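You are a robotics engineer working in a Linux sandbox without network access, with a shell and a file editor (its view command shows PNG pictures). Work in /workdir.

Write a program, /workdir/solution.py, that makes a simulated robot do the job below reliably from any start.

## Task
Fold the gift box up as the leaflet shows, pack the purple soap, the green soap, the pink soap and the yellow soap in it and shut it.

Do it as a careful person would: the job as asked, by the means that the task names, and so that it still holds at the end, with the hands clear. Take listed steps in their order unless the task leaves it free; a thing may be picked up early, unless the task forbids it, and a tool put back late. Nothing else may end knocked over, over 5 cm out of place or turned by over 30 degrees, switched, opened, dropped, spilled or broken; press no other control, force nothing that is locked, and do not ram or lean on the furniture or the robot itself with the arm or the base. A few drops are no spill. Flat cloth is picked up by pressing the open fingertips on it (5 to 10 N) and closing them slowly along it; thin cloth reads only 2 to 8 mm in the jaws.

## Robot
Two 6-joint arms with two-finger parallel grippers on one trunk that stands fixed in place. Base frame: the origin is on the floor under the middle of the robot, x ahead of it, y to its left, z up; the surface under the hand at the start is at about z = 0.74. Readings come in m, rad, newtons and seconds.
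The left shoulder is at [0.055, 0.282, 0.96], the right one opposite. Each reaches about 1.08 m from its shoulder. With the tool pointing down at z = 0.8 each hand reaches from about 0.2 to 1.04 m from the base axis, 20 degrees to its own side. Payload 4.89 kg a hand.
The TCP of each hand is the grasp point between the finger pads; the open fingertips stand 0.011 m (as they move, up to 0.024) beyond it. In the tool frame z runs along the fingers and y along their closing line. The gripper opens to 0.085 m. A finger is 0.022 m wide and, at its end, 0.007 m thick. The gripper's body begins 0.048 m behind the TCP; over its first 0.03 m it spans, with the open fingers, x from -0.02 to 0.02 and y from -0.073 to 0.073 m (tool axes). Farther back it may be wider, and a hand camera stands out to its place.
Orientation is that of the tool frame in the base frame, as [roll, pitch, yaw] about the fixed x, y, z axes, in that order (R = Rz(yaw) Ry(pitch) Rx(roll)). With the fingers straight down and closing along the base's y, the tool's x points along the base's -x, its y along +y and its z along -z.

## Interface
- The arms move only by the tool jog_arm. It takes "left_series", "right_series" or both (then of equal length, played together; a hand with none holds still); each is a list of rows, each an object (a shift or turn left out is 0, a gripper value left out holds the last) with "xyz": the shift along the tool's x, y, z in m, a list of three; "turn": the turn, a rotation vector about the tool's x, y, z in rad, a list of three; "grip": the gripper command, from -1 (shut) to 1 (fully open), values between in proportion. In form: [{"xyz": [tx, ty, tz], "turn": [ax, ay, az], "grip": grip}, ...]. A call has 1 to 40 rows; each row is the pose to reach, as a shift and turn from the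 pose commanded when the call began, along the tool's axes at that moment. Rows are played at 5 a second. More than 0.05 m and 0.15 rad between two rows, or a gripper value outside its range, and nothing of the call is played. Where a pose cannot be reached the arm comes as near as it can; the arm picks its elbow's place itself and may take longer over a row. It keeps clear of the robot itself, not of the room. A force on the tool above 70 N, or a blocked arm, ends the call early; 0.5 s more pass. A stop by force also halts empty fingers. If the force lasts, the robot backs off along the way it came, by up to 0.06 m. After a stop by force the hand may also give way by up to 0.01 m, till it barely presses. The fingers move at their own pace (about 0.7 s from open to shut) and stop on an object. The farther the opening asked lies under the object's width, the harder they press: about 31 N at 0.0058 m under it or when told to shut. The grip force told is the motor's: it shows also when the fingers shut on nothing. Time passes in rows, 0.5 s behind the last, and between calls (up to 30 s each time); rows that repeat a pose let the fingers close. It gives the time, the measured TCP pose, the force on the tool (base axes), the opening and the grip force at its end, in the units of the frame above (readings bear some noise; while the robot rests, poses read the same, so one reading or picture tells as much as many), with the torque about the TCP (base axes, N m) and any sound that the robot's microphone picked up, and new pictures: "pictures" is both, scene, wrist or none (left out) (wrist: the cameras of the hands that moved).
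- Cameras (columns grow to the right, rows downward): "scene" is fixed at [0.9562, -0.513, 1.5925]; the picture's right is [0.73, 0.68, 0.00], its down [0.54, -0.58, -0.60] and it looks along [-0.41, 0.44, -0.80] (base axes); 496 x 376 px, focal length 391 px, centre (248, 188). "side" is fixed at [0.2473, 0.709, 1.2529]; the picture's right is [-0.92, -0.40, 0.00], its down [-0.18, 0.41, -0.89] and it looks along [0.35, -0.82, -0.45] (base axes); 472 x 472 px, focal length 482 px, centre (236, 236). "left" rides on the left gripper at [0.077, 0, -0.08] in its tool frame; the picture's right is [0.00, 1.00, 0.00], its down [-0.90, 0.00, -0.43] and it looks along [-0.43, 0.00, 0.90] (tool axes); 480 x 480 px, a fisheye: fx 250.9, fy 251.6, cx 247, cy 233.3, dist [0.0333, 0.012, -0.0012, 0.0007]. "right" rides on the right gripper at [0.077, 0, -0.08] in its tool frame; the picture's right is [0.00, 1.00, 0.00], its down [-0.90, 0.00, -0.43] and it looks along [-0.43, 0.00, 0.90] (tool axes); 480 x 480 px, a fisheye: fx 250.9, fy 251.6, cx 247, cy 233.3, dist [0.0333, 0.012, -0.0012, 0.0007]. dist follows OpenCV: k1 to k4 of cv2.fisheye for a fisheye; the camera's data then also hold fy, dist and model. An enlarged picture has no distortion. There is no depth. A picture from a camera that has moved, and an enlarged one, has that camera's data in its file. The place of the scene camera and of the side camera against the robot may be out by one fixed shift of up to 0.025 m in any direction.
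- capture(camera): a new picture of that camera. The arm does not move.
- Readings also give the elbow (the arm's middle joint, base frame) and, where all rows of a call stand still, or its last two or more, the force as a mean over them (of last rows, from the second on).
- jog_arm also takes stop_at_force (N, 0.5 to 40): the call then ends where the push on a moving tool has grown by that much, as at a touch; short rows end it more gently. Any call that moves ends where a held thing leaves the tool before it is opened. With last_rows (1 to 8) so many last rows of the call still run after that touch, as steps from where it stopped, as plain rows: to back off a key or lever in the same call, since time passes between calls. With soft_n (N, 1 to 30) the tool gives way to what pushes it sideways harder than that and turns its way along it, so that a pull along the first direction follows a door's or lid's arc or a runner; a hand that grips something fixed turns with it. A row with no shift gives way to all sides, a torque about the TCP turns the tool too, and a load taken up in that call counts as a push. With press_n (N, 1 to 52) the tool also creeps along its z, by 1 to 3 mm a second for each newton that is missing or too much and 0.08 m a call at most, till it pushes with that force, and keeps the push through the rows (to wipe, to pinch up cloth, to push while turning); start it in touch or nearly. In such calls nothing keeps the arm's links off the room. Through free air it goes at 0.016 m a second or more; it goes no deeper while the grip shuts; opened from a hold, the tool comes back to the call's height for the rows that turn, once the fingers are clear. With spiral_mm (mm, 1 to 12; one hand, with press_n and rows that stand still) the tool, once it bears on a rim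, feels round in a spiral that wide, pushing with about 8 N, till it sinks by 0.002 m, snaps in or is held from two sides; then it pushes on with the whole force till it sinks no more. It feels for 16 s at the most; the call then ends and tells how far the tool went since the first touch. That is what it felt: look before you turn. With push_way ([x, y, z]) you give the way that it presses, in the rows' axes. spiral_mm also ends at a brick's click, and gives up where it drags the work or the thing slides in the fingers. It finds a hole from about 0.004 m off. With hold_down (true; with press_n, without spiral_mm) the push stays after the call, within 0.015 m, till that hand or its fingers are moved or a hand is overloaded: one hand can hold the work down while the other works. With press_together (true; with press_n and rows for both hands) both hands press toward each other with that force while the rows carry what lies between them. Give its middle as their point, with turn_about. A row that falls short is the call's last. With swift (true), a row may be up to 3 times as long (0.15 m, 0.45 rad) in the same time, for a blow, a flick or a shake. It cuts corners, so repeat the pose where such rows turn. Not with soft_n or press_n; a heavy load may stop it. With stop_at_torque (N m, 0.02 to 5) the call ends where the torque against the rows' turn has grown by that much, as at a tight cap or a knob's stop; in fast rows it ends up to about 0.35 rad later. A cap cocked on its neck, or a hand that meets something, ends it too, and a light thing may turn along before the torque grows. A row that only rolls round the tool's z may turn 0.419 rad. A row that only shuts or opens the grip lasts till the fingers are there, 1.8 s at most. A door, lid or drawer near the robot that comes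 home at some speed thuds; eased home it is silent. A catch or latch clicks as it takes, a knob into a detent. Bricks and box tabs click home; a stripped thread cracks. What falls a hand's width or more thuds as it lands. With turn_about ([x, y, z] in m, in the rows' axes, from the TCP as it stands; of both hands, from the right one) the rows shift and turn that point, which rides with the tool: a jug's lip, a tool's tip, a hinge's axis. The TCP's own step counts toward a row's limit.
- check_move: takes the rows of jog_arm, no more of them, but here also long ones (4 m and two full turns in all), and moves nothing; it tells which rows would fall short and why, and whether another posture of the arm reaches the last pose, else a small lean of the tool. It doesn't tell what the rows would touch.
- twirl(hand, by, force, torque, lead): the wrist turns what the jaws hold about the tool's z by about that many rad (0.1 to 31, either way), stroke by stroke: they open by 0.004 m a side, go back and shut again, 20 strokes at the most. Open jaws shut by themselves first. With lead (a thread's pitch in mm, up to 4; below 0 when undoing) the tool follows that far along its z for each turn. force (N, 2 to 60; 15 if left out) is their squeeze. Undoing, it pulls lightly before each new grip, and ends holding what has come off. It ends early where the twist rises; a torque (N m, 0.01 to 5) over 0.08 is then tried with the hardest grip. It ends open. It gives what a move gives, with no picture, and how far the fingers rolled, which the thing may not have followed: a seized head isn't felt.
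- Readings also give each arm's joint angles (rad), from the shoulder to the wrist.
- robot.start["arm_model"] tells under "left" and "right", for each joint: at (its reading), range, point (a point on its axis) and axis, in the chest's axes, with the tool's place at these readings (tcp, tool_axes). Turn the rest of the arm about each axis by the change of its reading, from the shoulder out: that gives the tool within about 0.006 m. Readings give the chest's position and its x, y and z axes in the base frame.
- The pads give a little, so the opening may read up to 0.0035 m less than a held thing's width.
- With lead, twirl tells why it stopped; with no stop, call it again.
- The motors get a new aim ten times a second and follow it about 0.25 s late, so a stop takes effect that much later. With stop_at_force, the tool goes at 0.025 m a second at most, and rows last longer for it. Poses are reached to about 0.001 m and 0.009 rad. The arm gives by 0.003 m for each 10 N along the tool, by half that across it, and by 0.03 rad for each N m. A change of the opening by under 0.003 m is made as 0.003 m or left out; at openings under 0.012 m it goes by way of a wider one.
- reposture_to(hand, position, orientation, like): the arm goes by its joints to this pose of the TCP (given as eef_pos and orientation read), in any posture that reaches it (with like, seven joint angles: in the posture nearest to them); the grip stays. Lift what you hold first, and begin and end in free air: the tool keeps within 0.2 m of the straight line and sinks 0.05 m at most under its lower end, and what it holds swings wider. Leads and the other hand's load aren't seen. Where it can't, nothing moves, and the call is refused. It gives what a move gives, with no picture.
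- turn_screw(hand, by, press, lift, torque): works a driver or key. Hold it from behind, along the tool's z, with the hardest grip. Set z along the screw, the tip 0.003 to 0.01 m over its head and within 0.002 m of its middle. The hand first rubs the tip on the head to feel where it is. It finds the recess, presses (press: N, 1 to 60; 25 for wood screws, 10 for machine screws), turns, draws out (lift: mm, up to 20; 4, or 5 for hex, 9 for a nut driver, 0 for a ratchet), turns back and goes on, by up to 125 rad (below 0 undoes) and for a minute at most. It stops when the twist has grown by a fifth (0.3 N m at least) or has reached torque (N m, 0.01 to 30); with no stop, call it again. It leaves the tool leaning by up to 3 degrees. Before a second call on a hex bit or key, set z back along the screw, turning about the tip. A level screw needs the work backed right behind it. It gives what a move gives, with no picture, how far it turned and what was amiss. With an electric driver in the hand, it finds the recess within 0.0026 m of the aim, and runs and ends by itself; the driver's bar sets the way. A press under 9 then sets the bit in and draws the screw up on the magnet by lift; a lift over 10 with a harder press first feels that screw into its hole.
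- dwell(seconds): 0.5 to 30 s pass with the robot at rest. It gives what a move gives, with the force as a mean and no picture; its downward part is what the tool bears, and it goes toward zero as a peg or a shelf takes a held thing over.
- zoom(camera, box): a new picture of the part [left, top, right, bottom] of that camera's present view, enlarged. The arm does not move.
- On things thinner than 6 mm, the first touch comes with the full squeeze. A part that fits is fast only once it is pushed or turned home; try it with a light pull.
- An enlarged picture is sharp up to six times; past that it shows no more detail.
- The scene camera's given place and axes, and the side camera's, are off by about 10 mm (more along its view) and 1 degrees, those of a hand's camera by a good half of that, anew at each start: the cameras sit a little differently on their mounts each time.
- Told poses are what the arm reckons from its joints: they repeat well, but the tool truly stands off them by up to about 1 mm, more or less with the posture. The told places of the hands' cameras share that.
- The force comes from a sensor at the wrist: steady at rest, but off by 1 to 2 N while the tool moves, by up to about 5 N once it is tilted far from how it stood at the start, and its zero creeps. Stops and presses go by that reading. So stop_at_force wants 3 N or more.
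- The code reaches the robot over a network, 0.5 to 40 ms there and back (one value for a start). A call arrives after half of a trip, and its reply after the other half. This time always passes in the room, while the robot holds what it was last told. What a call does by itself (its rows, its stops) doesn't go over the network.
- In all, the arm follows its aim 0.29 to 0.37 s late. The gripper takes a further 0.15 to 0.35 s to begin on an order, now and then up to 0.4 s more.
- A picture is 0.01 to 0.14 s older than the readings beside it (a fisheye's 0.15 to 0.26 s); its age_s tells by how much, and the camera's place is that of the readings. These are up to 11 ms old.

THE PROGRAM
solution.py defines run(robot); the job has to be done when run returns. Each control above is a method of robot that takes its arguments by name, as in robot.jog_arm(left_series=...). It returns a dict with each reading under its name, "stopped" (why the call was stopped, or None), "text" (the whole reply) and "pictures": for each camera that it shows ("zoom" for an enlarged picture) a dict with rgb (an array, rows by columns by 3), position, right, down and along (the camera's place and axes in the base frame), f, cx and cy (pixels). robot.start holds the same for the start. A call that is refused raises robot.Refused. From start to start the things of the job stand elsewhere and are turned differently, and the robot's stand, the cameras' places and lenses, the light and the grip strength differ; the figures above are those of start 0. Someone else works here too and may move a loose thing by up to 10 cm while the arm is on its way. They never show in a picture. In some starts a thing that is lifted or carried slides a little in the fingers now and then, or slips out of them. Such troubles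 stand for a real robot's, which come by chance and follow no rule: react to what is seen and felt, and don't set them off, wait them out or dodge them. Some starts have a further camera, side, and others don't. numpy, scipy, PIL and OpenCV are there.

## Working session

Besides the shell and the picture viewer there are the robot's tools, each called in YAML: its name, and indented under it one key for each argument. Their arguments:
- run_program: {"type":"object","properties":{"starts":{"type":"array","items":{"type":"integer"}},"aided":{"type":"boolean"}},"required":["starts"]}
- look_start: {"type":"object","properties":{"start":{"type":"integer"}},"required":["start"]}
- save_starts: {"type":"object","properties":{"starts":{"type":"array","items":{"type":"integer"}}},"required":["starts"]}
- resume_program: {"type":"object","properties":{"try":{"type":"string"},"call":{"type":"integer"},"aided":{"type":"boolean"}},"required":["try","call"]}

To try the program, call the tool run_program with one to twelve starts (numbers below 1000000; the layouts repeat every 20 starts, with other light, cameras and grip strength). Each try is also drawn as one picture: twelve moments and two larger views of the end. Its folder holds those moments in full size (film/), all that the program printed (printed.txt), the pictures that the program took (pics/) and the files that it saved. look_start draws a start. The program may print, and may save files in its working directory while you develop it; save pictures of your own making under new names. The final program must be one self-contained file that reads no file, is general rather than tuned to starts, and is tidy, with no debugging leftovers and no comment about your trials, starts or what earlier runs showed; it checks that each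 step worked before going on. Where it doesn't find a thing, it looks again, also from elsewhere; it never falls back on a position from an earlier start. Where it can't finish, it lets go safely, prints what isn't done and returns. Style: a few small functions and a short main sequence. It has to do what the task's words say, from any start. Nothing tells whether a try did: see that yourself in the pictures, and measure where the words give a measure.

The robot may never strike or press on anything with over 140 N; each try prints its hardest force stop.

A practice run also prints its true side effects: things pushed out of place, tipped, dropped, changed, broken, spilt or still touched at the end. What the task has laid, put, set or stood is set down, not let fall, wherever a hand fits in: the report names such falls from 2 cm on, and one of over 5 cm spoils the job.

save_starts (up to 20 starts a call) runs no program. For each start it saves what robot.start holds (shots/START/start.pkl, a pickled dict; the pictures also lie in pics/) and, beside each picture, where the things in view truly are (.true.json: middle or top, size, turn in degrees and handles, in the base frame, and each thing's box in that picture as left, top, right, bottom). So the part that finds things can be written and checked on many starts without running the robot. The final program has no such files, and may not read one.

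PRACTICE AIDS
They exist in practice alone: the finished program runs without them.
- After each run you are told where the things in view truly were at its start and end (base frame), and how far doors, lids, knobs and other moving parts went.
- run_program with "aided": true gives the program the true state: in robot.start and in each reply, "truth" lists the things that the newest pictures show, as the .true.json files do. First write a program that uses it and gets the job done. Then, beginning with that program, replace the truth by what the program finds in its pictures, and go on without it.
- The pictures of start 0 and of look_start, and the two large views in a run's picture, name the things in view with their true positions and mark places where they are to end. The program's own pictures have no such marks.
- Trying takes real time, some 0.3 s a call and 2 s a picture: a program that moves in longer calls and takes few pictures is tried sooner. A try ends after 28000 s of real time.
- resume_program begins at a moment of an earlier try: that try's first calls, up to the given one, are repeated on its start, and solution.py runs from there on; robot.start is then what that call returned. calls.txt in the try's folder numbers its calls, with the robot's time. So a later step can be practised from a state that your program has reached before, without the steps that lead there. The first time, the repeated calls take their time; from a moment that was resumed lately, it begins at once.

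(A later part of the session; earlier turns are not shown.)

```bash
cd /workdir && ls && ls dev && cmp solution.py dev/solution_053.py && echo same
```

```text
__pycache__
dev
pics
runs
shots
solution.py
start0
all0.png
all1.png
base.py
blank.png
build.sh
calib.pkl
debug.py
e1.py
e10.py
e11.py
e12.py
e13.py
e14.py
e15.py
e16.py
e17.py
e18.py
e19.py
e2.py
e3.py
e4.py
e5.py
e6.py
e7.py
e8.py
e9.py
err.py
final.sh
fold.py
geom.py
head.py
inject.py
job.py
job_035.py
job_039.py
job_040.py
job_045.py
job_049.py
job_050.py
job_052.py
last.sh
leaf.png
lg.sh
lib.py
m1.py
m2.py
m3.py
main.py
mk.sh
motion.py
motion_045.py
off.py
ortho.png
pics.py
pk.sh
pose.py
res.py
sight.py
sight_040.py
sight_045.py
sight_046.py
sight_049.py
sight_050.py
sight_052.py
solution_052.py
solution_053.py
stats.py
t.png
t1.py
t10.pkl
t10.py
t11.py
t12.pkl
t12.py
t13.py
t14.py
t15.pkl
t15.py
t16.py
t17.py
t18.py
t19.py
t2.png
t2.py
t20.py
t21.pkl
t21.py
t22.py
t23.py
t24.py
t3.py
t4.py
t5.py
t6.py
t7.py
t8.py
t9.py
truth.py
view.py
same
```

```bash
cd /workdir && cat dev/sight.py
```

```text
# Seeing

SOAPS = 'purple', 'green', 'pink', 'yellow'
# Hues against the table's, as log(red / green) and log(blue / green). Shade deepens a hue and bright light pales it.
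HUES = [('table', 0, 0), ('glare', 0.09, 0.13), ('white', 0.2, 0.13), ('card', 0.24, -0.01), ('card', 0.3, -0.1),
        ('card', 0.47, -0.3), ('purple', 0.31, 0.45), ('green', 0.06, -0.2), ('pink', 0.39, 0.23),
        ('yellow', 0.2, -0.29), ('yellow', 0.26, -0.4), ('yellow', 0.38, -0.75)]
# A soap's width, length and top: flat, on another soap, on its edge, on its end.
STANCES = (42, 62, 20), (42, 62, 40), (20, 62, 42), (20, 42, 62)
# The map: points on the table, CELL metres apart.
CELL = 0.004
MAP = np.stack(np.meshgrid(np.arange(0.1, 1.1, CELL), np.arange(-0.75, 0.75, CELL), [TABLE], indexing='ij'), -1)[:, :, 0]


class View:
    """A hand camera's picture, sorted into materials, with the correction of the camera's mount."""

    def __init__(self, picture, mount, table=None):
        self.picture, self.mount = picture, mount
        rgb = cv2.GaussianBlur(picture['rgb'].astype(np.float32), (0, 0), 0.7)
        hue = np.log((rgb[..., ::2] + 8) / (rgb[..., 1:2] + 8))
        lit = rgb.max(2) > 45
        if table is None:
            table = np.median(hue[lit & (hue[..., 0] < np.percentile(hue[lit, 0], 25))], 0)
        for _ in range(3):
            near = lit & (np.linalg.norm(hue - table, axis=2) < 0.1)
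            table = np.median(hue[near], 0) if near.sum() > 3000 else table
        self.table, self.light = table, (rgb / 255) ** 2.2
        nearest = np.argmin([np.linalg.norm(hue - table - known[1:], axis=2) for known in HUES], 0)
        names = np.where(lit, np.array([known[0] for known in HUES])[nearest], '')
        brightness = rgb[..., 1] / np.median(rgb[near, 1])
        shade = (names == 'green') & (brightness + 2 * np.minimum(table[1] - hue[..., 1], 0.28) < 1.03)
        names[(names == 'yellow') & (brightness < 0.7)] = 'card'
        names[shade] = ''
        row, column = np.indices(lit.shape) - vec(picture['cy'], picture['cx'])[:, None, None]
        pads = (row > 15) & (np.abs(column) < 30) & (names == 'table')
        links = (row > 50) & (brightness < 0.5) & (names == 'card')
        names[pads | links] = ''
        self.masks = {name: np.float32(names == name) for name, *_ in HUES}
        self.masks.update({name: cv2.morphologyEx(self.masks[name], cv2.MORPH_OPEN, np.ones((3, 3))) for name in SOAPS})
        self.masks['backdrop'] = self.masks['table'] + shade + self.masks['glare'] * (brightness > 0.9)

    def place(self):
        axes = np.stack([self.picture[key] for key in ('right', 'down', 'along')], 1)
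        turn = Rot.from_rotvec(np.radians(self.mount[3:])).as_matrix()
        return self.picture['position'] + axes @ self.mount[:3] / 1000, axes @ turn

    def bend(self, angle):
        return angle * np.polyval([*self.picture['dist'][::-1], 1], angle ** 2)

    def project(self, points):
        position, axes = self.place()
        x, y, z = np.moveaxis((points - position) @ axes, -1, 0)
        radius = np.hypot(x, y) + 1e-9
        scale = self.bend(np.arctan2(radius, z)) / radius
        lens = self.picture
        return np.stack([lens['cx'] + lens['f'] * scale * x, lens['cy'] + lens['fy'] * scale * y], -1)

    def cast(self, pixels, height):
        """Where the rays of these pixels meet the level plane at this height."""
        position, axes = self.place()
        lens, angles = self.picture, np.linspace(0, 1.5, 300)
        flat = (pixels - (lens['cx'], lens['cy'])) / (lens['f'], lens['fy'])
        radius = np.linalg.norm(flat, axis=1, keepdims=True) + 1e-9
        angle = np.interp(radius, self.bend(angles), angles)
        rays = np.hstack([flat / radius * np.sin(angle), np.cos(angle)]) @ axes.T
        return position + rays * (height - position[2]) / np.minimum(rays[:, 2:], -0.01)

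    def plan(self, name, height=0):
        """The material's mask, laid out on the map."""
        return sample(self.masks[name], self.project(MAP + UP * height))


def sample(image, pixels):
    return cv2.remap(image, pixels.astype(np.float32), None, cv2.INTER_LINEAR)


def mirrored(*corners):
    return [*corners, *[(-u, v) for u, v in corners[::-1]]]


def panels():
    """Each panel of the blank: its parent, a point on its crease, the way it points and its outline."""
    table = {'floor': (None, (0, 79.5), -V, mirrored((86, -79.5), (86, 79.5))),
             'front': ('floor', (0, -79.5), -V, mirrored((86.5, -131.6), (86.5, -79.5))),
             'top': ('front', (0, -131.6), -V, mirrored((83.5, -136.4), (83.5, -131.6))),
             'inner': ('top', (0, -136.4), -V, mirrored((30, -186.1), (31, -188), (63, -188), (64, -186.1),
                                                        (80.7, -186.1), (83.5, -136.4))),
             'back': ('floor', (0, 79.5), V, mirrored((86, 79.5), (86, 131.7))),
             'lid': ('back', (0, 131.7), V, mirrored((82.5, 131.7), (82.5, 283.6))),
             'flap': ('lid', (0, 283.6), V, mirrored((77.5, 283.6), (66, 327.5)))}
    wing = (82.5, 136), (91, 138.3), (100, 144), (109, 154), (118, 168), (127, 186), (127, 261), (82.5, 278)
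    for s in (-1, 1):
        table['wing', s] = 'lid', (82.5 * s, 0), U * s, [(u * s, v) for u, v in wing]
        table['side', s] = 'floor', (86 * s, 0), U * s, [(86 * s, -77), (138 * s, -77), (138 * s, 77), (86 * s, 77)]
        for t, tip in ((-1, 136.2), (1, 134.5)):
            ear = (88, 77), (136.5, 77), (136.5, tip - 19), (126.5, tip), (88, tip)
            table['ear', s, t] = ('side', s), (0, 77 * t), V * t, [(u * s, v * t) for u, v in ear]
    return table


def along_outline(corners):
    return np.vstack([np.linspace(vec(*a, 0.8), vec(*b, 0.8), 1 + int(np.hypot(*np.subtract(a, b)) / 5), endpoint=False)
                      for a, b in zip(corners, corners[1:] + corners[:1])])


PANELS = panels()
OUTLINES = {name: along_outline(panel[3]) for name, panel in PANELS.items()}


def painted(outlines, shape, scale=1):
    image = np.zeros((shape[0] * scale, shape[1] * scale), np.uint8)
    for outline in outlines:
        cv2.fillPoly(image, [np.int32(np.round(((outline + 0.5) * scale - 0.5) * 16))], 1, shift=4)
    return image


def find_edges(view, outlines, reach):
    """Pairs the points on the model's silhouette with the card's edge against the table in the picture."""
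    drawn = [view.project(outline) for outline in outlines]
    pixels = np.vstack(drawn)
    normals = np.vstack([np.roll(line, -1, 0) - np.roll(line, 1, 0) for line in drawn])[:, ::-1] * (1, -1)
    normals /= np.linalg.norm(normals, axis=1, keepdims=True) + 1e-9
    def across(image, steps, scale=1):
        return sample(image, (pixels[:, None] + normals[:, None] * steps[:, None] + 0.5) * scale - 0.5)
    inside = across(painted(drawn, view.light.shape[:2], 4), vec(-2, -0.5, 0.5, 2), 4) @ vec(1, 1, -1, -1)
    normals *= np.sign(inside)[:, None]
    steps = np.arange(-reach - 3, reach + 3.1, 0.5)
    card, backdrop, light = (across(image, steps) for image in (view.masks['card'], view.masks['backdrop'], view.light))
    parted = card[:, :-12] + card[:, 2:-10] + backdrop[:, 10:-2] + backdrop[:, 12:] > 3.5
    contrast = parted * np.linalg.norm(light[:, 4:-8] - light[:, 8:-4], axis=2)
    best = (contrast * (1 - np.abs(steps[6:-6]) / (3 * reach))).argmax(1)
    window = np.take_along_axis(light, (best[:, None] + np.arange(13))[..., None], 1)
    window = window - window[:, -1:]
    share = (window * window[:, :1]).sum(2) / ((window[:, :1] ** 2).sum(2) + 1e-9)
    offset = steps[best] + (np.clip(share, 0, 1).sum(1) - 0.5) * 0.5
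    found = np.flatnonzero((np.abs(inside) == 2) & parted.any(1))
    return found, normals[found], (pixels + normals * offset[:, None])[found]


class Box(Frame):
    """What is known of the box: its pose, its creases' angles, if it is rocked back onto its lid, and what it holds."""

    def __init__(self, x, y, heading):
        super().__init__(x, y, heading)
        self.folds = dict.fromkeys(PANELS, 0.0)
        self.rocked = False
        self.holds = {}

    def outlines(self):
        """The panels' outlines in the base frame, for both faces of the card."""
        placed, outlines = {None: (np.eye(3), np.zeros(3))}, []
        angles = {**self.folds, 'floor': self.folds['back'] * self.rocked}
        for name, (parent, crease, out, _) in PANELS.items():
            turn = Rot.from_rotvec(np.cross(out, UP) * np.radians(angles[name])).as_matrix()
            pivot = vec(*crease, 0.8)
            axes, origin = placed[parent]
            axes, origin = placed[name] = axes @ turn, origin + axes @ (pivot - turn @ pivot)
            outlines += [self.world((OUTLINES[name] + face * UP) @ axes.T + origin) for face in (-0.8, 0.8)]
        return outlines

    def search(self, views, turns=45):
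        """Takes the place on the whole table that suits the silhouette best, turned by so many degrees at most."""
        evidence = np.clip(sum(view.plan('card') - view.plan('table') for view in views), -1, 1)
        shadow = [views[0].cast(views[0].project(line), TABLE) - self.origin for line in self.outlines()]
        places = []
        for turn in range(-turns, turns, 3):
            spin = Rot.from_rotvec(UP * np.radians(turn))
            shape = painted([spin.apply(line)[:, 1::-1] / CELL + 100 for line in shadow], (201, 201))
            template = 2.0 * shape - cv2.dilate(shape, np.ones((13, 13)))
            score = cv2.filter2D(evidence, -1, template, borderType=cv2.BORDER_CONSTANT)
            places.append((score.max(), *peak(score)[:2], (self.heading + turn + 180) % 360 - 180))
        self.put(*max(places)[1:])

    def covered(self, views, weights):
        """The pixels of each material within the silhouette, weighted and summed."""
        shapes = [painted([view.project(line) for line in self.outlines()], view.light.shape[:2]) for view in views]
        return sum(weight * (shape * view.masks[name]).sum()
                   for view, shape in zip(views, shapes) for name, weight in weights.items())

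    def scan(self, views, name):
        """Takes the angle of one crease that suits the silhouette best; of equally good ones, the nearest."""
        expected = self.folds[name]
        def merit(angle):
            self.folds[name] = angle
            return self.covered(views, {'card': 1, 'backdrop': -1}) - abs(angle - expected)
        self.folds[name] = max(range(0, 125, 5), key=merit)

    def fit(self, views, free=(), mounts=()):
        """Refines the pose, the free creases and the given camera mounts on the card's edges."""
        start = np.hstack([self.origin[:2] * 1000, self.heading, [self.folds[name] for name in free], *mounts])
        spread = np.hstack([[20] * 3, [10] * len(free), *[[5, 5, 10, 0.6, 0.6, 0.6]] * len(mounts)])

        def outlines(values):
            self.put(*values[:2] / 1000, values[2])
            self.folds.update(zip(free, values[3:]))
            for mount, correction in zip(mounts, values[3 + len(free):].reshape(-1, 6)):
                mount[:] = correction
            return self.outlines()

        def misses(values):
            points = np.vstack(outlines(values))
            return np.hstack([((view.project(points[found]) - pixels) * normals).sum(1)
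                              for view, (found, normals, pixels) in zip(views, edges)] + [(values - start) / spread])

        values = start
        for reach in (14, 7, 4, 3):
            edges = [find_edges(view, outlines(values), reach) for view in views]
            values = least_squares(misses, values, loss='cauchy', f_scale=reach / 5, x_scale=spread, ftol=1e-4).x
        return misses(values)[:-len(values)]

    def contains(self, place):
        return np.abs(self.local(place)).max() < 80

    def in_the_way(self, place, way, width):
        """How much of the walls and of the soaps in the box lies under fingers that close along this way on this width."""
        steps = np.arange(width / 2, width / 2 + 19, 2)
        fingers = [self.local(place + (way * step + np.cross(UP, way) * edge) / 1000)
                   for step in (*steps, *-steps) for edge in (-11, 0, 11)]
        walls = sum(abs(max(abs(u) - 86, abs(v) - 78)) < 3 for u, v, _ in fingers) if self.folds['top'] else 0
        return walls + sum(np.all(np.abs(point - soap)[:2] < (18, 28)) for point in fingers for soap in self.holds.values())


def peak(score):
    return MAP.reshape(-1, 3)[score.argmax()]


def spot_soap(views, colour):
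    """Roughly where this soap lies, or None. Each view counts most for what lies under its camera."""
    def steepness(view):
        rays = view.place()[0] - MAP
        return rays[..., 2] / np.linalg.norm(rays, axis=2)
    votes = sum(cv2.GaussianBlur(view.plan(colour, 0.018) * steepness(view) ** 3, (0, 0), 7) for view in views)
    return peak(votes) if votes.max() > 0.025 else None


def fit_soap(view, colour):
    """The soap's middle on the table, the way its length points and its stance, or None if it isn't seen whole."""
    spot = spot_soap([view], colour)
    if spot is None:
        return None
    patches = cv2.connectedComponents(cv2.morphologyEx(np.uint8(view.masks[colour]), cv2.MORPH_OPEN, np.ones((5, 5))))[1]
    points = view.cast(np.argwhere(patches)[:, ::-1], TABLE + 0.02) - spot
    near = np.linalg.norm(points, axis=1) < 0.065
    labels = patches[patches > 0][near]
    sizes = np.bincount(labels)[labels]
    ways = np.array([(cosd(angle), sind(angle), 0) for angle in range(0, 360, 15)]).T * 1000
    seen = (points[near][sizes > 0.15 * sizes.max(initial=0)] @ ways).max(0, initial=0)

    def misses(values, width, length, top):
        soap = Frame(*spot[:2] + values[:2] / 1000, values[2])
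        corners = np.array(mirrored((width - 1, length - 2), (width - 1, 2 - length))) / 2
        drawn = [view.project(soap.world([(u, v, z) for u, v in corners])) for z in (top, 0)]
        face, foot = (((view.cast(pixels, TABLE + 0.02) - spot) @ ways).max(0) for pixels in drawn)
        return seen - np.clip(seen, face, np.maximum(face, foot))

    fits = [(least_squares(misses, vec(0, 0, angle), args=stance), stance) for stance in STANCES for angle in (0, 60, 120)]
    best, stance = min(fits, key=lambda fit: (fit[0].cost + 5) * (1 if fit[1] == STANCES[0] else 3))
    STAT['soap'] = np.sqrt(np.mean(best.fun ** 2)); STAT['costs'] = [min(f[0].cost for f in fits if f[1] == k) for k in STANCES]
    if np.abs(best.fun).max() > 7:
        return None
    return spot + vec(*best.x[:2], 0) / 1000, vec(cosd(best.x[2]), sind(best.x[2]), 0), stance
STAT = {}
```

```bash
cd /workdir && cat dev/head.py dev/motion.py dev/main.py
```

```text
"""Folds the gift box as its leaflet shows, packs the four soaps and shuts the lid.

The hand cameras fit a model of the card blank to its outline; touches give the heights. The blank is first slid to a
work place along the table's near edge. There one hand holds it while the other lifts a panel and folds it past square,
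as the card springs back. Lengths are millimetres in the box's frame and metres in the base frame; angles are degrees.
"""
from contextlib import suppress
from itertools import cycle

import numpy as np
import cv2
from scipy.optimize import least_squares
from scipy.spatial.transform import Rotation as Rot

TABLE = 0.74
TIP = 24.0  # from the grasp point to the shut fingertips
U, V, UP = np.eye(3)
HANDS = {'left': 1, 'right': -1}


# Moving

class Failed(Exception):
    """A step that could not be done."""


class Slipped(Failed):
    """What was between the fingers has left them."""


def vec(*values):
    return np.array(values, float)


def sind(angle):
    return np.sin(np.radians(angle))


def cosd(angle):
    return np.cos(np.radians(angle))


def tool_axes(z, x):
    z = z / np.linalg.norm(z)
    x = x - z * (x @ z)
    x = x / np.linalg.norm(x)
    return Rot.from_matrix(np.stack([x, np.cross(z, x), z], 1))


def turn_between(start, goal):
    """The turn from one attitude to another; a half turn takes the camera round the robot's side, as the wrist needs."""
    turn = (start.inv() * goal).as_rotvec()
    angle = np.linalg.norm(turn)
    if angle > 2 and (start * Rot.from_rotvec(turn / 2)).apply(U)[0] > 0:
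        return turn * (1 - 2 * np.pi / angle)
    return turn


def grip_for(opening):
    return float(np.clip(opening / 42.5 - 1, -1, 1))


class Frame:
    """Millimetres on the table: u across the box (toward the robot), v toward the lid, z up."""

    def __init__(self, x, y, heading):
        self.put(x, y, heading)

    def put(self, x, y, heading):
        v = vec(cosd(heading), sind(heading), 0)
        u = np.cross(v, UP)
        self.heading = heading
        self.origin = vec(x, y, TABLE)
        self.axes = np.stack([u if u[0] <= 0 else -u, v, UP], 1)

    @property
    def front(self):
        """The hand at the front wall's end."""
        return 'left' if self.heading < 0 else 'right'

    @property
    def back(self):
        """The hand at the lid's end."""
        return 'right' if self.heading < 0 else 'left'

    def other(self, hand):
        return self.front if hand == self.back else self.back

    def side(self, hand):
        """The way to this hand's end."""
        return V if hand == self.back else -V

    def world(self, points):
        return self.origin + np.asarray(points, float) @ self.axes.T / 1000

    def local(self, points):
        return (points - self.origin) @ self.axes * 1000

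    def pose(self, tip, camera, lean=(0, 0, 0), opening=None):
        """The hand with its shut fingertips at tip, its camera toward camera, leaning by lean (degrees)."""
        lean = np.asarray(lean, float)
        angle = np.linalg.norm(lean)
        back = UP * cosd(angle) + lean * sind(angle) / max(angle, 1e-9)
        rot = tool_axes(-self.axes @ back, self.axes @ camera)
        return self.world(tip) - rot.apply([0, 0, TIP / 1000]), rot, opening


class Arms:
    """Moves the hands through poses given in the base frame and keeps the newest readings."""

    def __init__(self, robot):
        self.robot = robot
        self.now = dict(robot.start)
        self.mounts = {hand: np.zeros(6) for hand in HANDS}
        self.table_hues = {}
        self.vantages = cycle((0.22, 0.32))
        self.clicks = 0

    def call(self, name, **arguments):
        reply = getattr(self.robot, name)(**arguments)
        self.now.update(reply)
        self.clicks += sum(line.count('click') for line in reply['text'].splitlines() if line.startswith('heard'))
        return reply

    def look(self, *hands):
        """New views from these hands, once they have come to rest."""
        self.wait(0.5)
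        views = [View(self.call('capture', camera=hand)['pictures'][hand], self.mounts[hand], self.table_hues.get(hand))
                 for hand in hands]
        for hand, view in zip(hands, views):
            self.table_hues.setdefault(hand, view.table)
        return views

    def pose(self, hand):
        return vec(*self.now[hand + '_eef_pos']), Rot.from_euler('xyz', self.now[hand + '_orientation'])

    def tip(self, hand):
        position, rot = self.pose(hand)
        return position + rot.apply([0, 0, TIP / 1000])

    def force(self, hand):
        return vec(*self.now[hand + '_contact_force'])

    def gap(self, hand):
        return 1000 * self.now[hand + '_finger_gap']

    def rows(self, paths, step):
        """Each hand's path, cut into equally many short steps."""
        last = {hand: self.pose(hand) for hand in paths}
        rows = {hand: [] for hand in paths}
        for i in range(max(map(len, paths.values()))):
            goal = {hand: path[min(i, len(path) - 1)] for hand, path in paths.items()}
            turn = {hand: turn_between(last[hand][1], goal[hand][1]) for hand in paths}
            count = 1 + int(max(max(np.linalg.norm(goal[hand][0] - last[hand][0]) * 1000 / step,
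                                    np.linalg.norm(turn[hand]) / 0.14) for hand in paths))
            for hand, (position, rot) in last.items():
                rows[hand] += [(position + (goal[hand][0] - position) * k, rot * Rot.from_rotvec(turn[hand] * k),
                                goal[hand][2]) for k in np.arange(1, count + 1) / count]
            last = {hand: pose[:2] for hand, pose in goal.items()}
        return rows

    def move(self, paths, step=40, **options):
        """Plays a list of poses for each hand, step mm a row at most; tells whether a touch ended it."""
        rows = self.rows(paths, step)
        base = {hand: self.pose(hand) for hand in paths}
        while any(rows.values()):
            far_round = [i for hand in rows for i, (_, rot, _) in enumerate(rows[hand])
                         if (base[hand][1].inv() * rot).magnitude() > 2.6]
            count, series = min(40, *map(len, rows.values()), *far_round), {}
            for hand, (origin, axes) in base.items():
                series[hand + '_series'] = [
                    dict(xyz=axes.inv().apply(position - origin).tolist(), turn=(axes.inv() * rot).as_rotvec().tolist(),
                         **({} if opening is None else {'grip': grip_for(opening)}))
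                    for position, rot, opening in rows[hand][:count]]
            stopped = self.call('jog_arm', **series, **options)['stopped']
            if stopped and 'left the tool' in stopped:
                raise Slipped(stopped)
            if stopped and 'stop_at_force' in options:
                return True
            if stopped:
                raise Failed(stopped)
            base = {hand: rows[hand][count - 1][:2] for hand in rows}
            rows = {hand: rows[hand][count:] for hand in rows}
        return False

    def go(self, hand, *poses, **options):
        return self.move({hand: poses}, **options)

    def insist(self, hand, pose, **options):
        """Goes to a pose and stays a moment, also if card snaps through between the fingers on the way."""
        for _ in range(3):
            with suppress(Slipped):
                return self.go(hand, pose, pose, pose, **options)

    def shift(self, hand, *offsets, opening=None, **options):
        position, rot = self.pose(hand)
        return self.go(hand, *[(position + offset / 1000, rot, opening) for offset in offsets], **options)

    def press(self, hand, way, newtons, rows, **options):
        way = self.pose(hand)[1].inv().apply(way).tolist()
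        self.call('jog_arm', **{hand + '_series': [{}] * rows}, press_n=newtons, push_way=way, **options)

    def grip(self, hand, opening):
        self.call('jog_arm', **{hand + '_series': [{'grip': grip_for(opening)}]})

    def wait(self, seconds):
        while seconds >= 0.5:
            self.call('dwell', seconds=float(min(seconds, 30)))
            seconds -= 30


def run(robot):
    arms, undone = Arms(robot), 'folded, packed or shut'
    try:
        box, home, soaps, bare = persevere(arms, find_things)
        persevere(arms, clear_work_place, box, home, soaps, bare)
        persevere(arms, fold_sides, box, home)
        for fold in (fold_ears, fold_front, raise_back_wall, fold_lid_panels):
            persevere(arms, fold, box)
        undone = 'packed or shut'
        persevere(arms, pack, box, soaps)
        undone = 'shut'
        persevere(arms, shut, box)
    except Failed as trouble:
        print(f'The box is not {undone} ({trouble}).')
    else:
        let_go(arms)
        print('The box is folded, packed and shut.')
```

```bash
cd /workdir && sed -n 1,330p dev/job.py
```

```text
# Finding things

SLOTS = [vec(u, v, 0) for u in (-31, 31) for v in (-32, 37)]
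SIDES = ('side', -1), ('side', 1)
EARS = ('ear', 1, 1), ('ear', -1, 1), ('ear', -1, -1), ('ear', 1, -1)
WINGS = ('wing', 1), ('wing', -1)
HOMEWARD = vec(-1, 0, 0)


def hover(place, camera, height, opening=None):
    """The hand upright with its grasp point so many millimetres over a place on the table."""
    return vec(*place[:2], TABLE + height / 1000), tool_axes(-UP, camera), opening


def rise(arms, hand, height):
    missing = height - 1000 * (arms.tip(hand)[2] - TABLE)
    if missing > 1:
        arms.shift(hand, UP * missing)


def survey(arms):
    """Views of the whole table from high up, with the cameras turned three ways; the next survey is from elsewhere."""
    views, y = [], next(arms.vantages)
    for hand in HANDS:
        rise(arms, hand, 300)
    for x, camera, height in ((0.72, vec(0, 1, 0), 320), (0.58, HOMEWARD, 340), (0.62, vec(0, -1, 0), 280)):
        arms.move({hand: [hover((x, y * s), camera * (1, s, 1), height, 0)] for hand, s in HANDS.items()})
        views += arms.look(*HANDS)
    arms.move({hand: [hover((0.58, 0.25 * s), HOMEWARD, 300)] for hand, s in HANDS.items()})
    return views


def skim(arms, home):
    """Views from low over the work place."""
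    views = []
    for height, turned, lean in ((200, 0, 0), (70, 0, 0), (70, 1, 25)):
        arms.move({hand: [home.pose(V * 50 + side * 150 + UP * height, side if turned else U, side * lean, 0)]
                   for hand, side in ((home.front, -V), (home.back, V))})
        views += arms.look(*HANDS) if height < 100 else []
    return views


def locate(box, views, free=(), mounts=()):
    """Brings the box's pose and the free creases up to date, provided that the views bear them out."""
    pose, folds = (*box.origin[:2], box.heading), dict(box.folds)
    for name in free:
        box.scan(views, name)
    misses = box.fit(views, free, mounts)
    STAT['fit'] = len(misses), np.median(np.abs(misses)) if len(misses) else 9, box.covered(views, {'table': 1})
    if len(misses) > 70 and np.median(np.abs(misses)) < 1.3 and box.covered(views, {'table': 1}) < 1500 * len(views):
        return True
    box.put(*pose)
    box.folds = folds
    return False


def inspect(arms, box, hand, *free, reach=130, height=120, lean=20):
    """Looks at the box from this hand's end; where it isn't as expected, from higher up, and then all over the table."""
    side = box.side(hand)
    rise(arms, hand, height - 20)
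    for lift in (0, 110):
        arms.go(hand, box.pose(side * reach + UP * (height + lift), side, side * lean, 0))
        views = arms.look(hand)
        if locate(box, views, free):
            return
    pose = *box.origin[:2], box.heading
    box.search(views)
    if not locate(box, views, free):
        box.put(*pose)
        raise Failed('the box is not seen in the shape it should have')


def work_place(box, bare):
    """Where the blank is folded: along the table's near edge, its lid to the side it already points to."""
    edge = np.median(MAP[bare[:, 50:-50].argmax(0), 0, 0])
    side = np.sign(box.heading)
    return Frame(edge + 0.178, -0.03 * side, 90 * side)


def find_things(arms):
    """The blank, its work place, the soaps and a map of the bare table. The blank's outline also trues up the cameras."""
    arms.table_hues.clear()
    for mount in arms.mounts.values():
        mount[:] = 0
    views = survey(arms)
    box = Box(0.6, 0, -90)
    box.search(views[2:4], 180)
    soaps = {colour: spot_soap(views, colour) for colour in SOAPS}
    bare = sum(view.plan('table') for view in views) > 0.5
    home = work_place(box, bare)
    if any(place is None for place in soaps.values()):
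        raise Failed('the four soaps are not all in sight')
    if not locate(box, views + skim(arms, home), mounts=arms.mounts.values()):
        raise Failed('the blank is not in sight')
    return box, home, soaps, bare


# Handling soaps and making room

def travel(arms, hand, lane, place, camera, height, opening=None):
    """Takes the hand to a place; long ways lead along a lane (an x over the work place), clear of the leaflet."""
    rise(arms, hand, height - TIP)
    here = arms.pose(hand)[0]
    via = [(min(lane, here[0]), here[1]), (min(lane, place[0]), place[1])] if abs(place[1] - here[1]) > 0.12 else []
    arms.go(hand, *[hover(point, camera, height, opening) for point in via + [place]])


def open_side(box, place):
    """The side from which no wall hides a soap at this place."""
    u, v, _ = box.local(place)
    if not box.folds['top'] or max(abs(u), abs(v)) > 150:
        return HOMEWARD
    return box.axes @ V * np.copysign(1, v * max(abs(u) - 86, abs(v) - 78))


def grips(box, middle, along, width, length):
    """The ways to take a soap, the roomiest first: place, closing way, width, and if it is across the middle."""
    across = np.cross(UP, along)
    ways = [(middle + along * shift * length, across, width, not shift) for shift in (0, 0.00025, -0.00025)]
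    return sorted(ways + [(middle, along, length, False)], key=lambda grip: box.in_the_way(*grip[:3]))


def pick(arms, box, hand, colour, place):
    """Grips the soap; tells its stance and whether it is held plainly across its middle, or None."""
    missed = 0
    for _ in range(6):
        arms.go(hand, hover(place, open_side(box, place), 95, 62))
        soap = fit_soap(*arms.look(hand), colour)
        if soap is None:
            return None
        aimed, (place, along, (width, length, top)) = place, soap
        if np.hypot(*(place - aimed)[:2]) < 0.012:
            point, closing, held, plain = grips(box, place, along, width, length)[missed % 4]
            camera = np.cross(UP, closing) * np.copysign(1, closing[1])
            arms.go(hand, hover(point, camera, top + 60, held + 13))
            arms.go(hand, hover(point, camera, top + 9), stop_at_force=6)
            st(arms, box, hand, 'down %d %s' % (held, plain))
            if 1000 * (arms.pose(hand)[0][2] - TABLE) < top + 17:
                arms.grip(hand, 0)
                if abs(arms.gap(hand) - held) < 5:
                    return (width, length, top), plain
                arms.grip(hand, held + 13)
            rise(arms, hand, 70)
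            missed += 1
    return None


def set_down(arms, frame, hand, spot, camera, stance, highest=np.inf):
    """Lowers the soap till it touches and lets go, unless that was too high. One that stood is leant to lie flat."""
    lean = 40 if stance[0] < 30 else 0
    def at(z):
        return frame.pose(spot + UP * z, camera, np.cross(camera, UP) * lean)
    arms.go(hand, at(max(64, frame.local(arms.tip(hand))[2])), at(64))
    arms.go(hand, at(0), stop_at_force=4)
    st(arms, frame, hand, 'set')
    if arms.gap(hand) < 12:
        raise Slipped('the fingers are empty')
    if frame.local(arms.tip(hand))[2] > highest:
        return False
    arms.grip(hand, arms.gap(hand) + 8)
    arms.shift(hand, arms.pose(hand)[1].apply(-UP * 60))
    return True


def find_again(arms, hand, colour, heights=(90, 240)):
    """Where the soap lies now: looked for under the hand, from higher up, and then all over the table."""
    for height in heights:
        rise(arms, hand, height)
        place = spot_soap(arms.look(hand), colour)
        if place is not None:
            return place
    place = spot_soap(survey(arms), colour)
    if place is None:
        raise Failed(f'the {colour} soap is not in sight')
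    return place


def steps_between(box, home, share=1.0):
    return [Frame(*(box.origin + (home.origin - box.origin) * k)[:2], box.heading + (home.heading - box.heading) * k)
            for k in np.linspace(0, share, 12)]


def clear_work_place(arms, box, home, soaps, bare):
    """Sets aside the soaps that lie where the blank or the fingers will pass."""
    def cell(point):
        return tuple(np.round((point[:2] - MAP[0, 0, :2]) / CELL).astype(int))
    corners = [(u, v, 0) for u, v in mirrored((162, -212), (162, 360))]
    passed = [(frame.world(corners) - MAP[0, 0])[:, 1::-1] / CELL for frame in steps_between(box, home)]
    apart = cv2.distanceTransform(1 - painted(passed, bare.shape), cv2.DIST_L2, 5) * CELL
    room = cv2.distanceTransform(cv2.morphologyEx(np.uint8(bare), cv2.MORPH_CLOSE, np.ones((3, 3))), cv2.DIST_L2, 5) * CELL
    for colour in SOAPS:
        for attempt in range(6):
            if apart[cell(soaps[colour])] > 0.04:
                break
            free = (apart > 0.06) & (room > 0.06) & (MAP[..., 0] < home.origin[0] + 0.12) & (np.abs(MAP[..., 1]) < 0.6)
            for other in set(SOAPS) - {colour}:
                free &= np.linalg.norm(MAP - soaps[other], axis=2) > 0.1
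            if attempt == 5 or not free.any():
                raise Failed(f'the {colour} soap cannot be set aside')
            spot = peak(np.where(free, -np.linalg.norm(MAP - soaps[colour], axis=2), -9))
            hand = 'left' if spot[1] > 0 else 'right'
            with suppress(Slipped):
                travel(arms, hand, home.origin[0], soaps[colour], HOMEWARD, 95, 62)
                if held := pick(arms, box, hand, colour, soaps[colour]):
                    travel(arms, hand, home.origin[0], spot, HOMEWARD, held[0][2] + 50)
                    set_down(arms, home, hand, home.local(spot), U, held[0])
            soaps[colour] = find_again(arms, hand, colour)


def square_up(arms, box, home):
    """Slides the blank to the work place under two fingertips, which slip on it a little."""
    sides = {home.front: -V, home.back: V}
    for _ in range(10):
        arms.move({hand: [home.pose(V * 70 + side * 190 + UP * 170, side, side * 10, 0)] for hand, side in sides.items()})
        views = arms.look(*sides)
        box.search(views, 180)
        if not locate(box, views):
            continue
        if np.all(np.abs(home.local(box.origin)) < (8, 20, 1)) and abs(box.heading - home.heading) < 2.5:
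            return
        borne = [v for v in range(-100, 261, 10) if -140 < home.local(box.world(V * v))[0] < 145 or abs(v - 60) < 100]

        def pose(hand, frame, z):
            point = home.local(frame.world(vec(0, borne[-1 if hand == home.back else 0], z)))
            return home.pose(point, sides[hand], sides[hand] * 15, 0)
        arms.move({hand: [pose(hand, box, 100), pose(hand, box, 14)] for hand in sides})
        for hand in sides:
            arms.go(hand, pose(hand, box, -4), stop_at_force=5)
        way = steps_between(box, home, 1 if abs(box.heading - home.heading) > 15 else 1.2)
        slide = {hand: [pose(hand, frame, box.local(arms.tip(hand))[2]) for frame in way] for hand in sides}
        arms.move(slide, step=10, press_n=8)
        arms.move({hand: [pose(hand, way[-1], 60)] for hand in sides})
    raise Failed('the blank does not slide to the work place')


# Folding

def ray(angle):
    """The direction this far up from the way to the lid."""
    return vec(0, cosd(angle), sind(angle))


def corner_at(box, point, side, roll=20):
    """The hand leaning to its side, with the lowest corner of its fingertips at point."""
    return box.pose(point + 11 * (UP * sind(roll) - side * cosd(roll)), side, side * roll, 0)


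def open_at(box, point, camera, lean, opening):
    """The hand with the middle between its fingertips at point; opened fingers are shorter."""
    position, rot, _ = box.pose(point, camera, lean)
    shorter = 0.89 * (54.8 - np.sqrt(55 ** 2 - (opening / 2 - 5) ** 2))
    return position + rot.apply([0, 0, shorter / 1000]), rot, opening


def stand_by(arms, box, hand, reach=250):
    side = box.side(hand)
    rise(arms, hand, 110)
    arms.go(hand, box.pose(side * reach + UP * max(130, box.local(arms.tip(hand))[2]), side, side * 20, 0))


def make_way(arms, box, hand):
    """Takes a hand up over the lid's height and well out to its own end."""
    rise(arms, hand, 230)
    stand_by(arms, box, hand, 380)


def hold_down(arms, box, hand, u, v, lean):
    """Presses the card to the table with the shut fingertips, the hand leaning to its own end."""
    side = box.side(hand)
    def at(z):
        return box.pose(vec(u, v, z) + side * max(z, 0) / 3, side, side * lean, 0)
    rise(arms, hand, 110)
    arms.go(hand, at(130), at(70))
    if not arms.go(hand, at(0), at(-4), stop_at_force=5) or box.local(arms.tip(hand))[2] > 20:
        raise Failed('the table was not felt under the card')
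    arms.press(hand, -UP, 25, 6, hold_down=True)
    st(arms, box, hand, 'hold')


def pin(arms, box, holder, u, v, lean, *free, reach=130):
    """One hand holds the card down; the other looks whether that is at the right spot."""
    worker = box.other(holder)
    stand_by(arms, box, worker, reach + 90)
    hold_down(arms, box, holder, u, v, lean)
    inspect(arms, box, worker, *free, reach=reach)
    if np.hypot(*(box.local(arms.tip(holder))[:2] - (u, v))) > 15:
        raise Failed('the box has moved')


def lift_edge(arms, box, hand, hinge, out, length, side):
    """Presses the back of a finger against the edge of a flat panel and drags it up by friction."""
    start = hinge + out * (length + 10)
    arms.go(hand, corner_at(box, start + UP * 100, side), corner_at(box, start + UP * 6, side))
    arms.go(hand, corner_at(box, start - UP * 5, side), step=2, stop_at_force=3)
    way, push = -box.axes @ out, 7.5
    for _ in range(4):
        arms.shift(hand, way * push, way * push, way * push, step=2)
        force = -arms.force(hand) @ way
        if force > 5:
            break
        push = min(4, (8 - force) * 0.6)
    st(arms, box, hand, 'edge')
    def arc(angle):
        radius = length - min(1, angle / 15)
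        return box.axes @ (out * (radius * cosd(angle) - length) + UP * radius * sind(angle))
    arms.shift(hand, *[arc(angle) for angle in np.linspace(0, 64, 16)[1:]], step=8)
    arms.go(hand, corner_at(box, hinge + out * (length + 20) + UP * length * sind(64), side))


def finger_at(angle, length):
    """Where the shut fingertips stand (reach from the crease, height) to bear on a panel at this angle."""
    if angle <= 90:
        return length * cosd(angle) + 13.3, max(2, length * sind(angle) - 19)
    radius = length - 14
    corner = (12.5, 7) if angle < 132 else (6.3, 0)
    return radius * cosd(angle) + 0.8 * sind(angle) + corner[0], 0.8 + radius * sind(angle) - 0.8 * cosd(angle) - corner[1]


def fold_over(arms, box, hand, hinge, out, length, side, start, top, seconds):
    """Sweeps a raised panel over to the top angle, holds it there and lets it spring back; false if its edge caught."""
    def at(reach, z):
        return corner_at(box, hinge + out * reach + UP * z, side)
    sweep = [at(*finger_at(angle, length)) for angle in np.linspace(start, top, 2 + int((top - start) / 8))]
    arms.go(hand, at(length + 20, 100), at(length + 20, finger_at(start, length)[1]))
    if arms.go(hand, *sweep, step=12, stop_at_force=16):
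        st(arms, box, hand, 'CAUGHT')
        arms.shift(hand, box.axes @ (out * 10 + UP * 10), box.axes @ (out * 30 + UP * 60))
        return False
```

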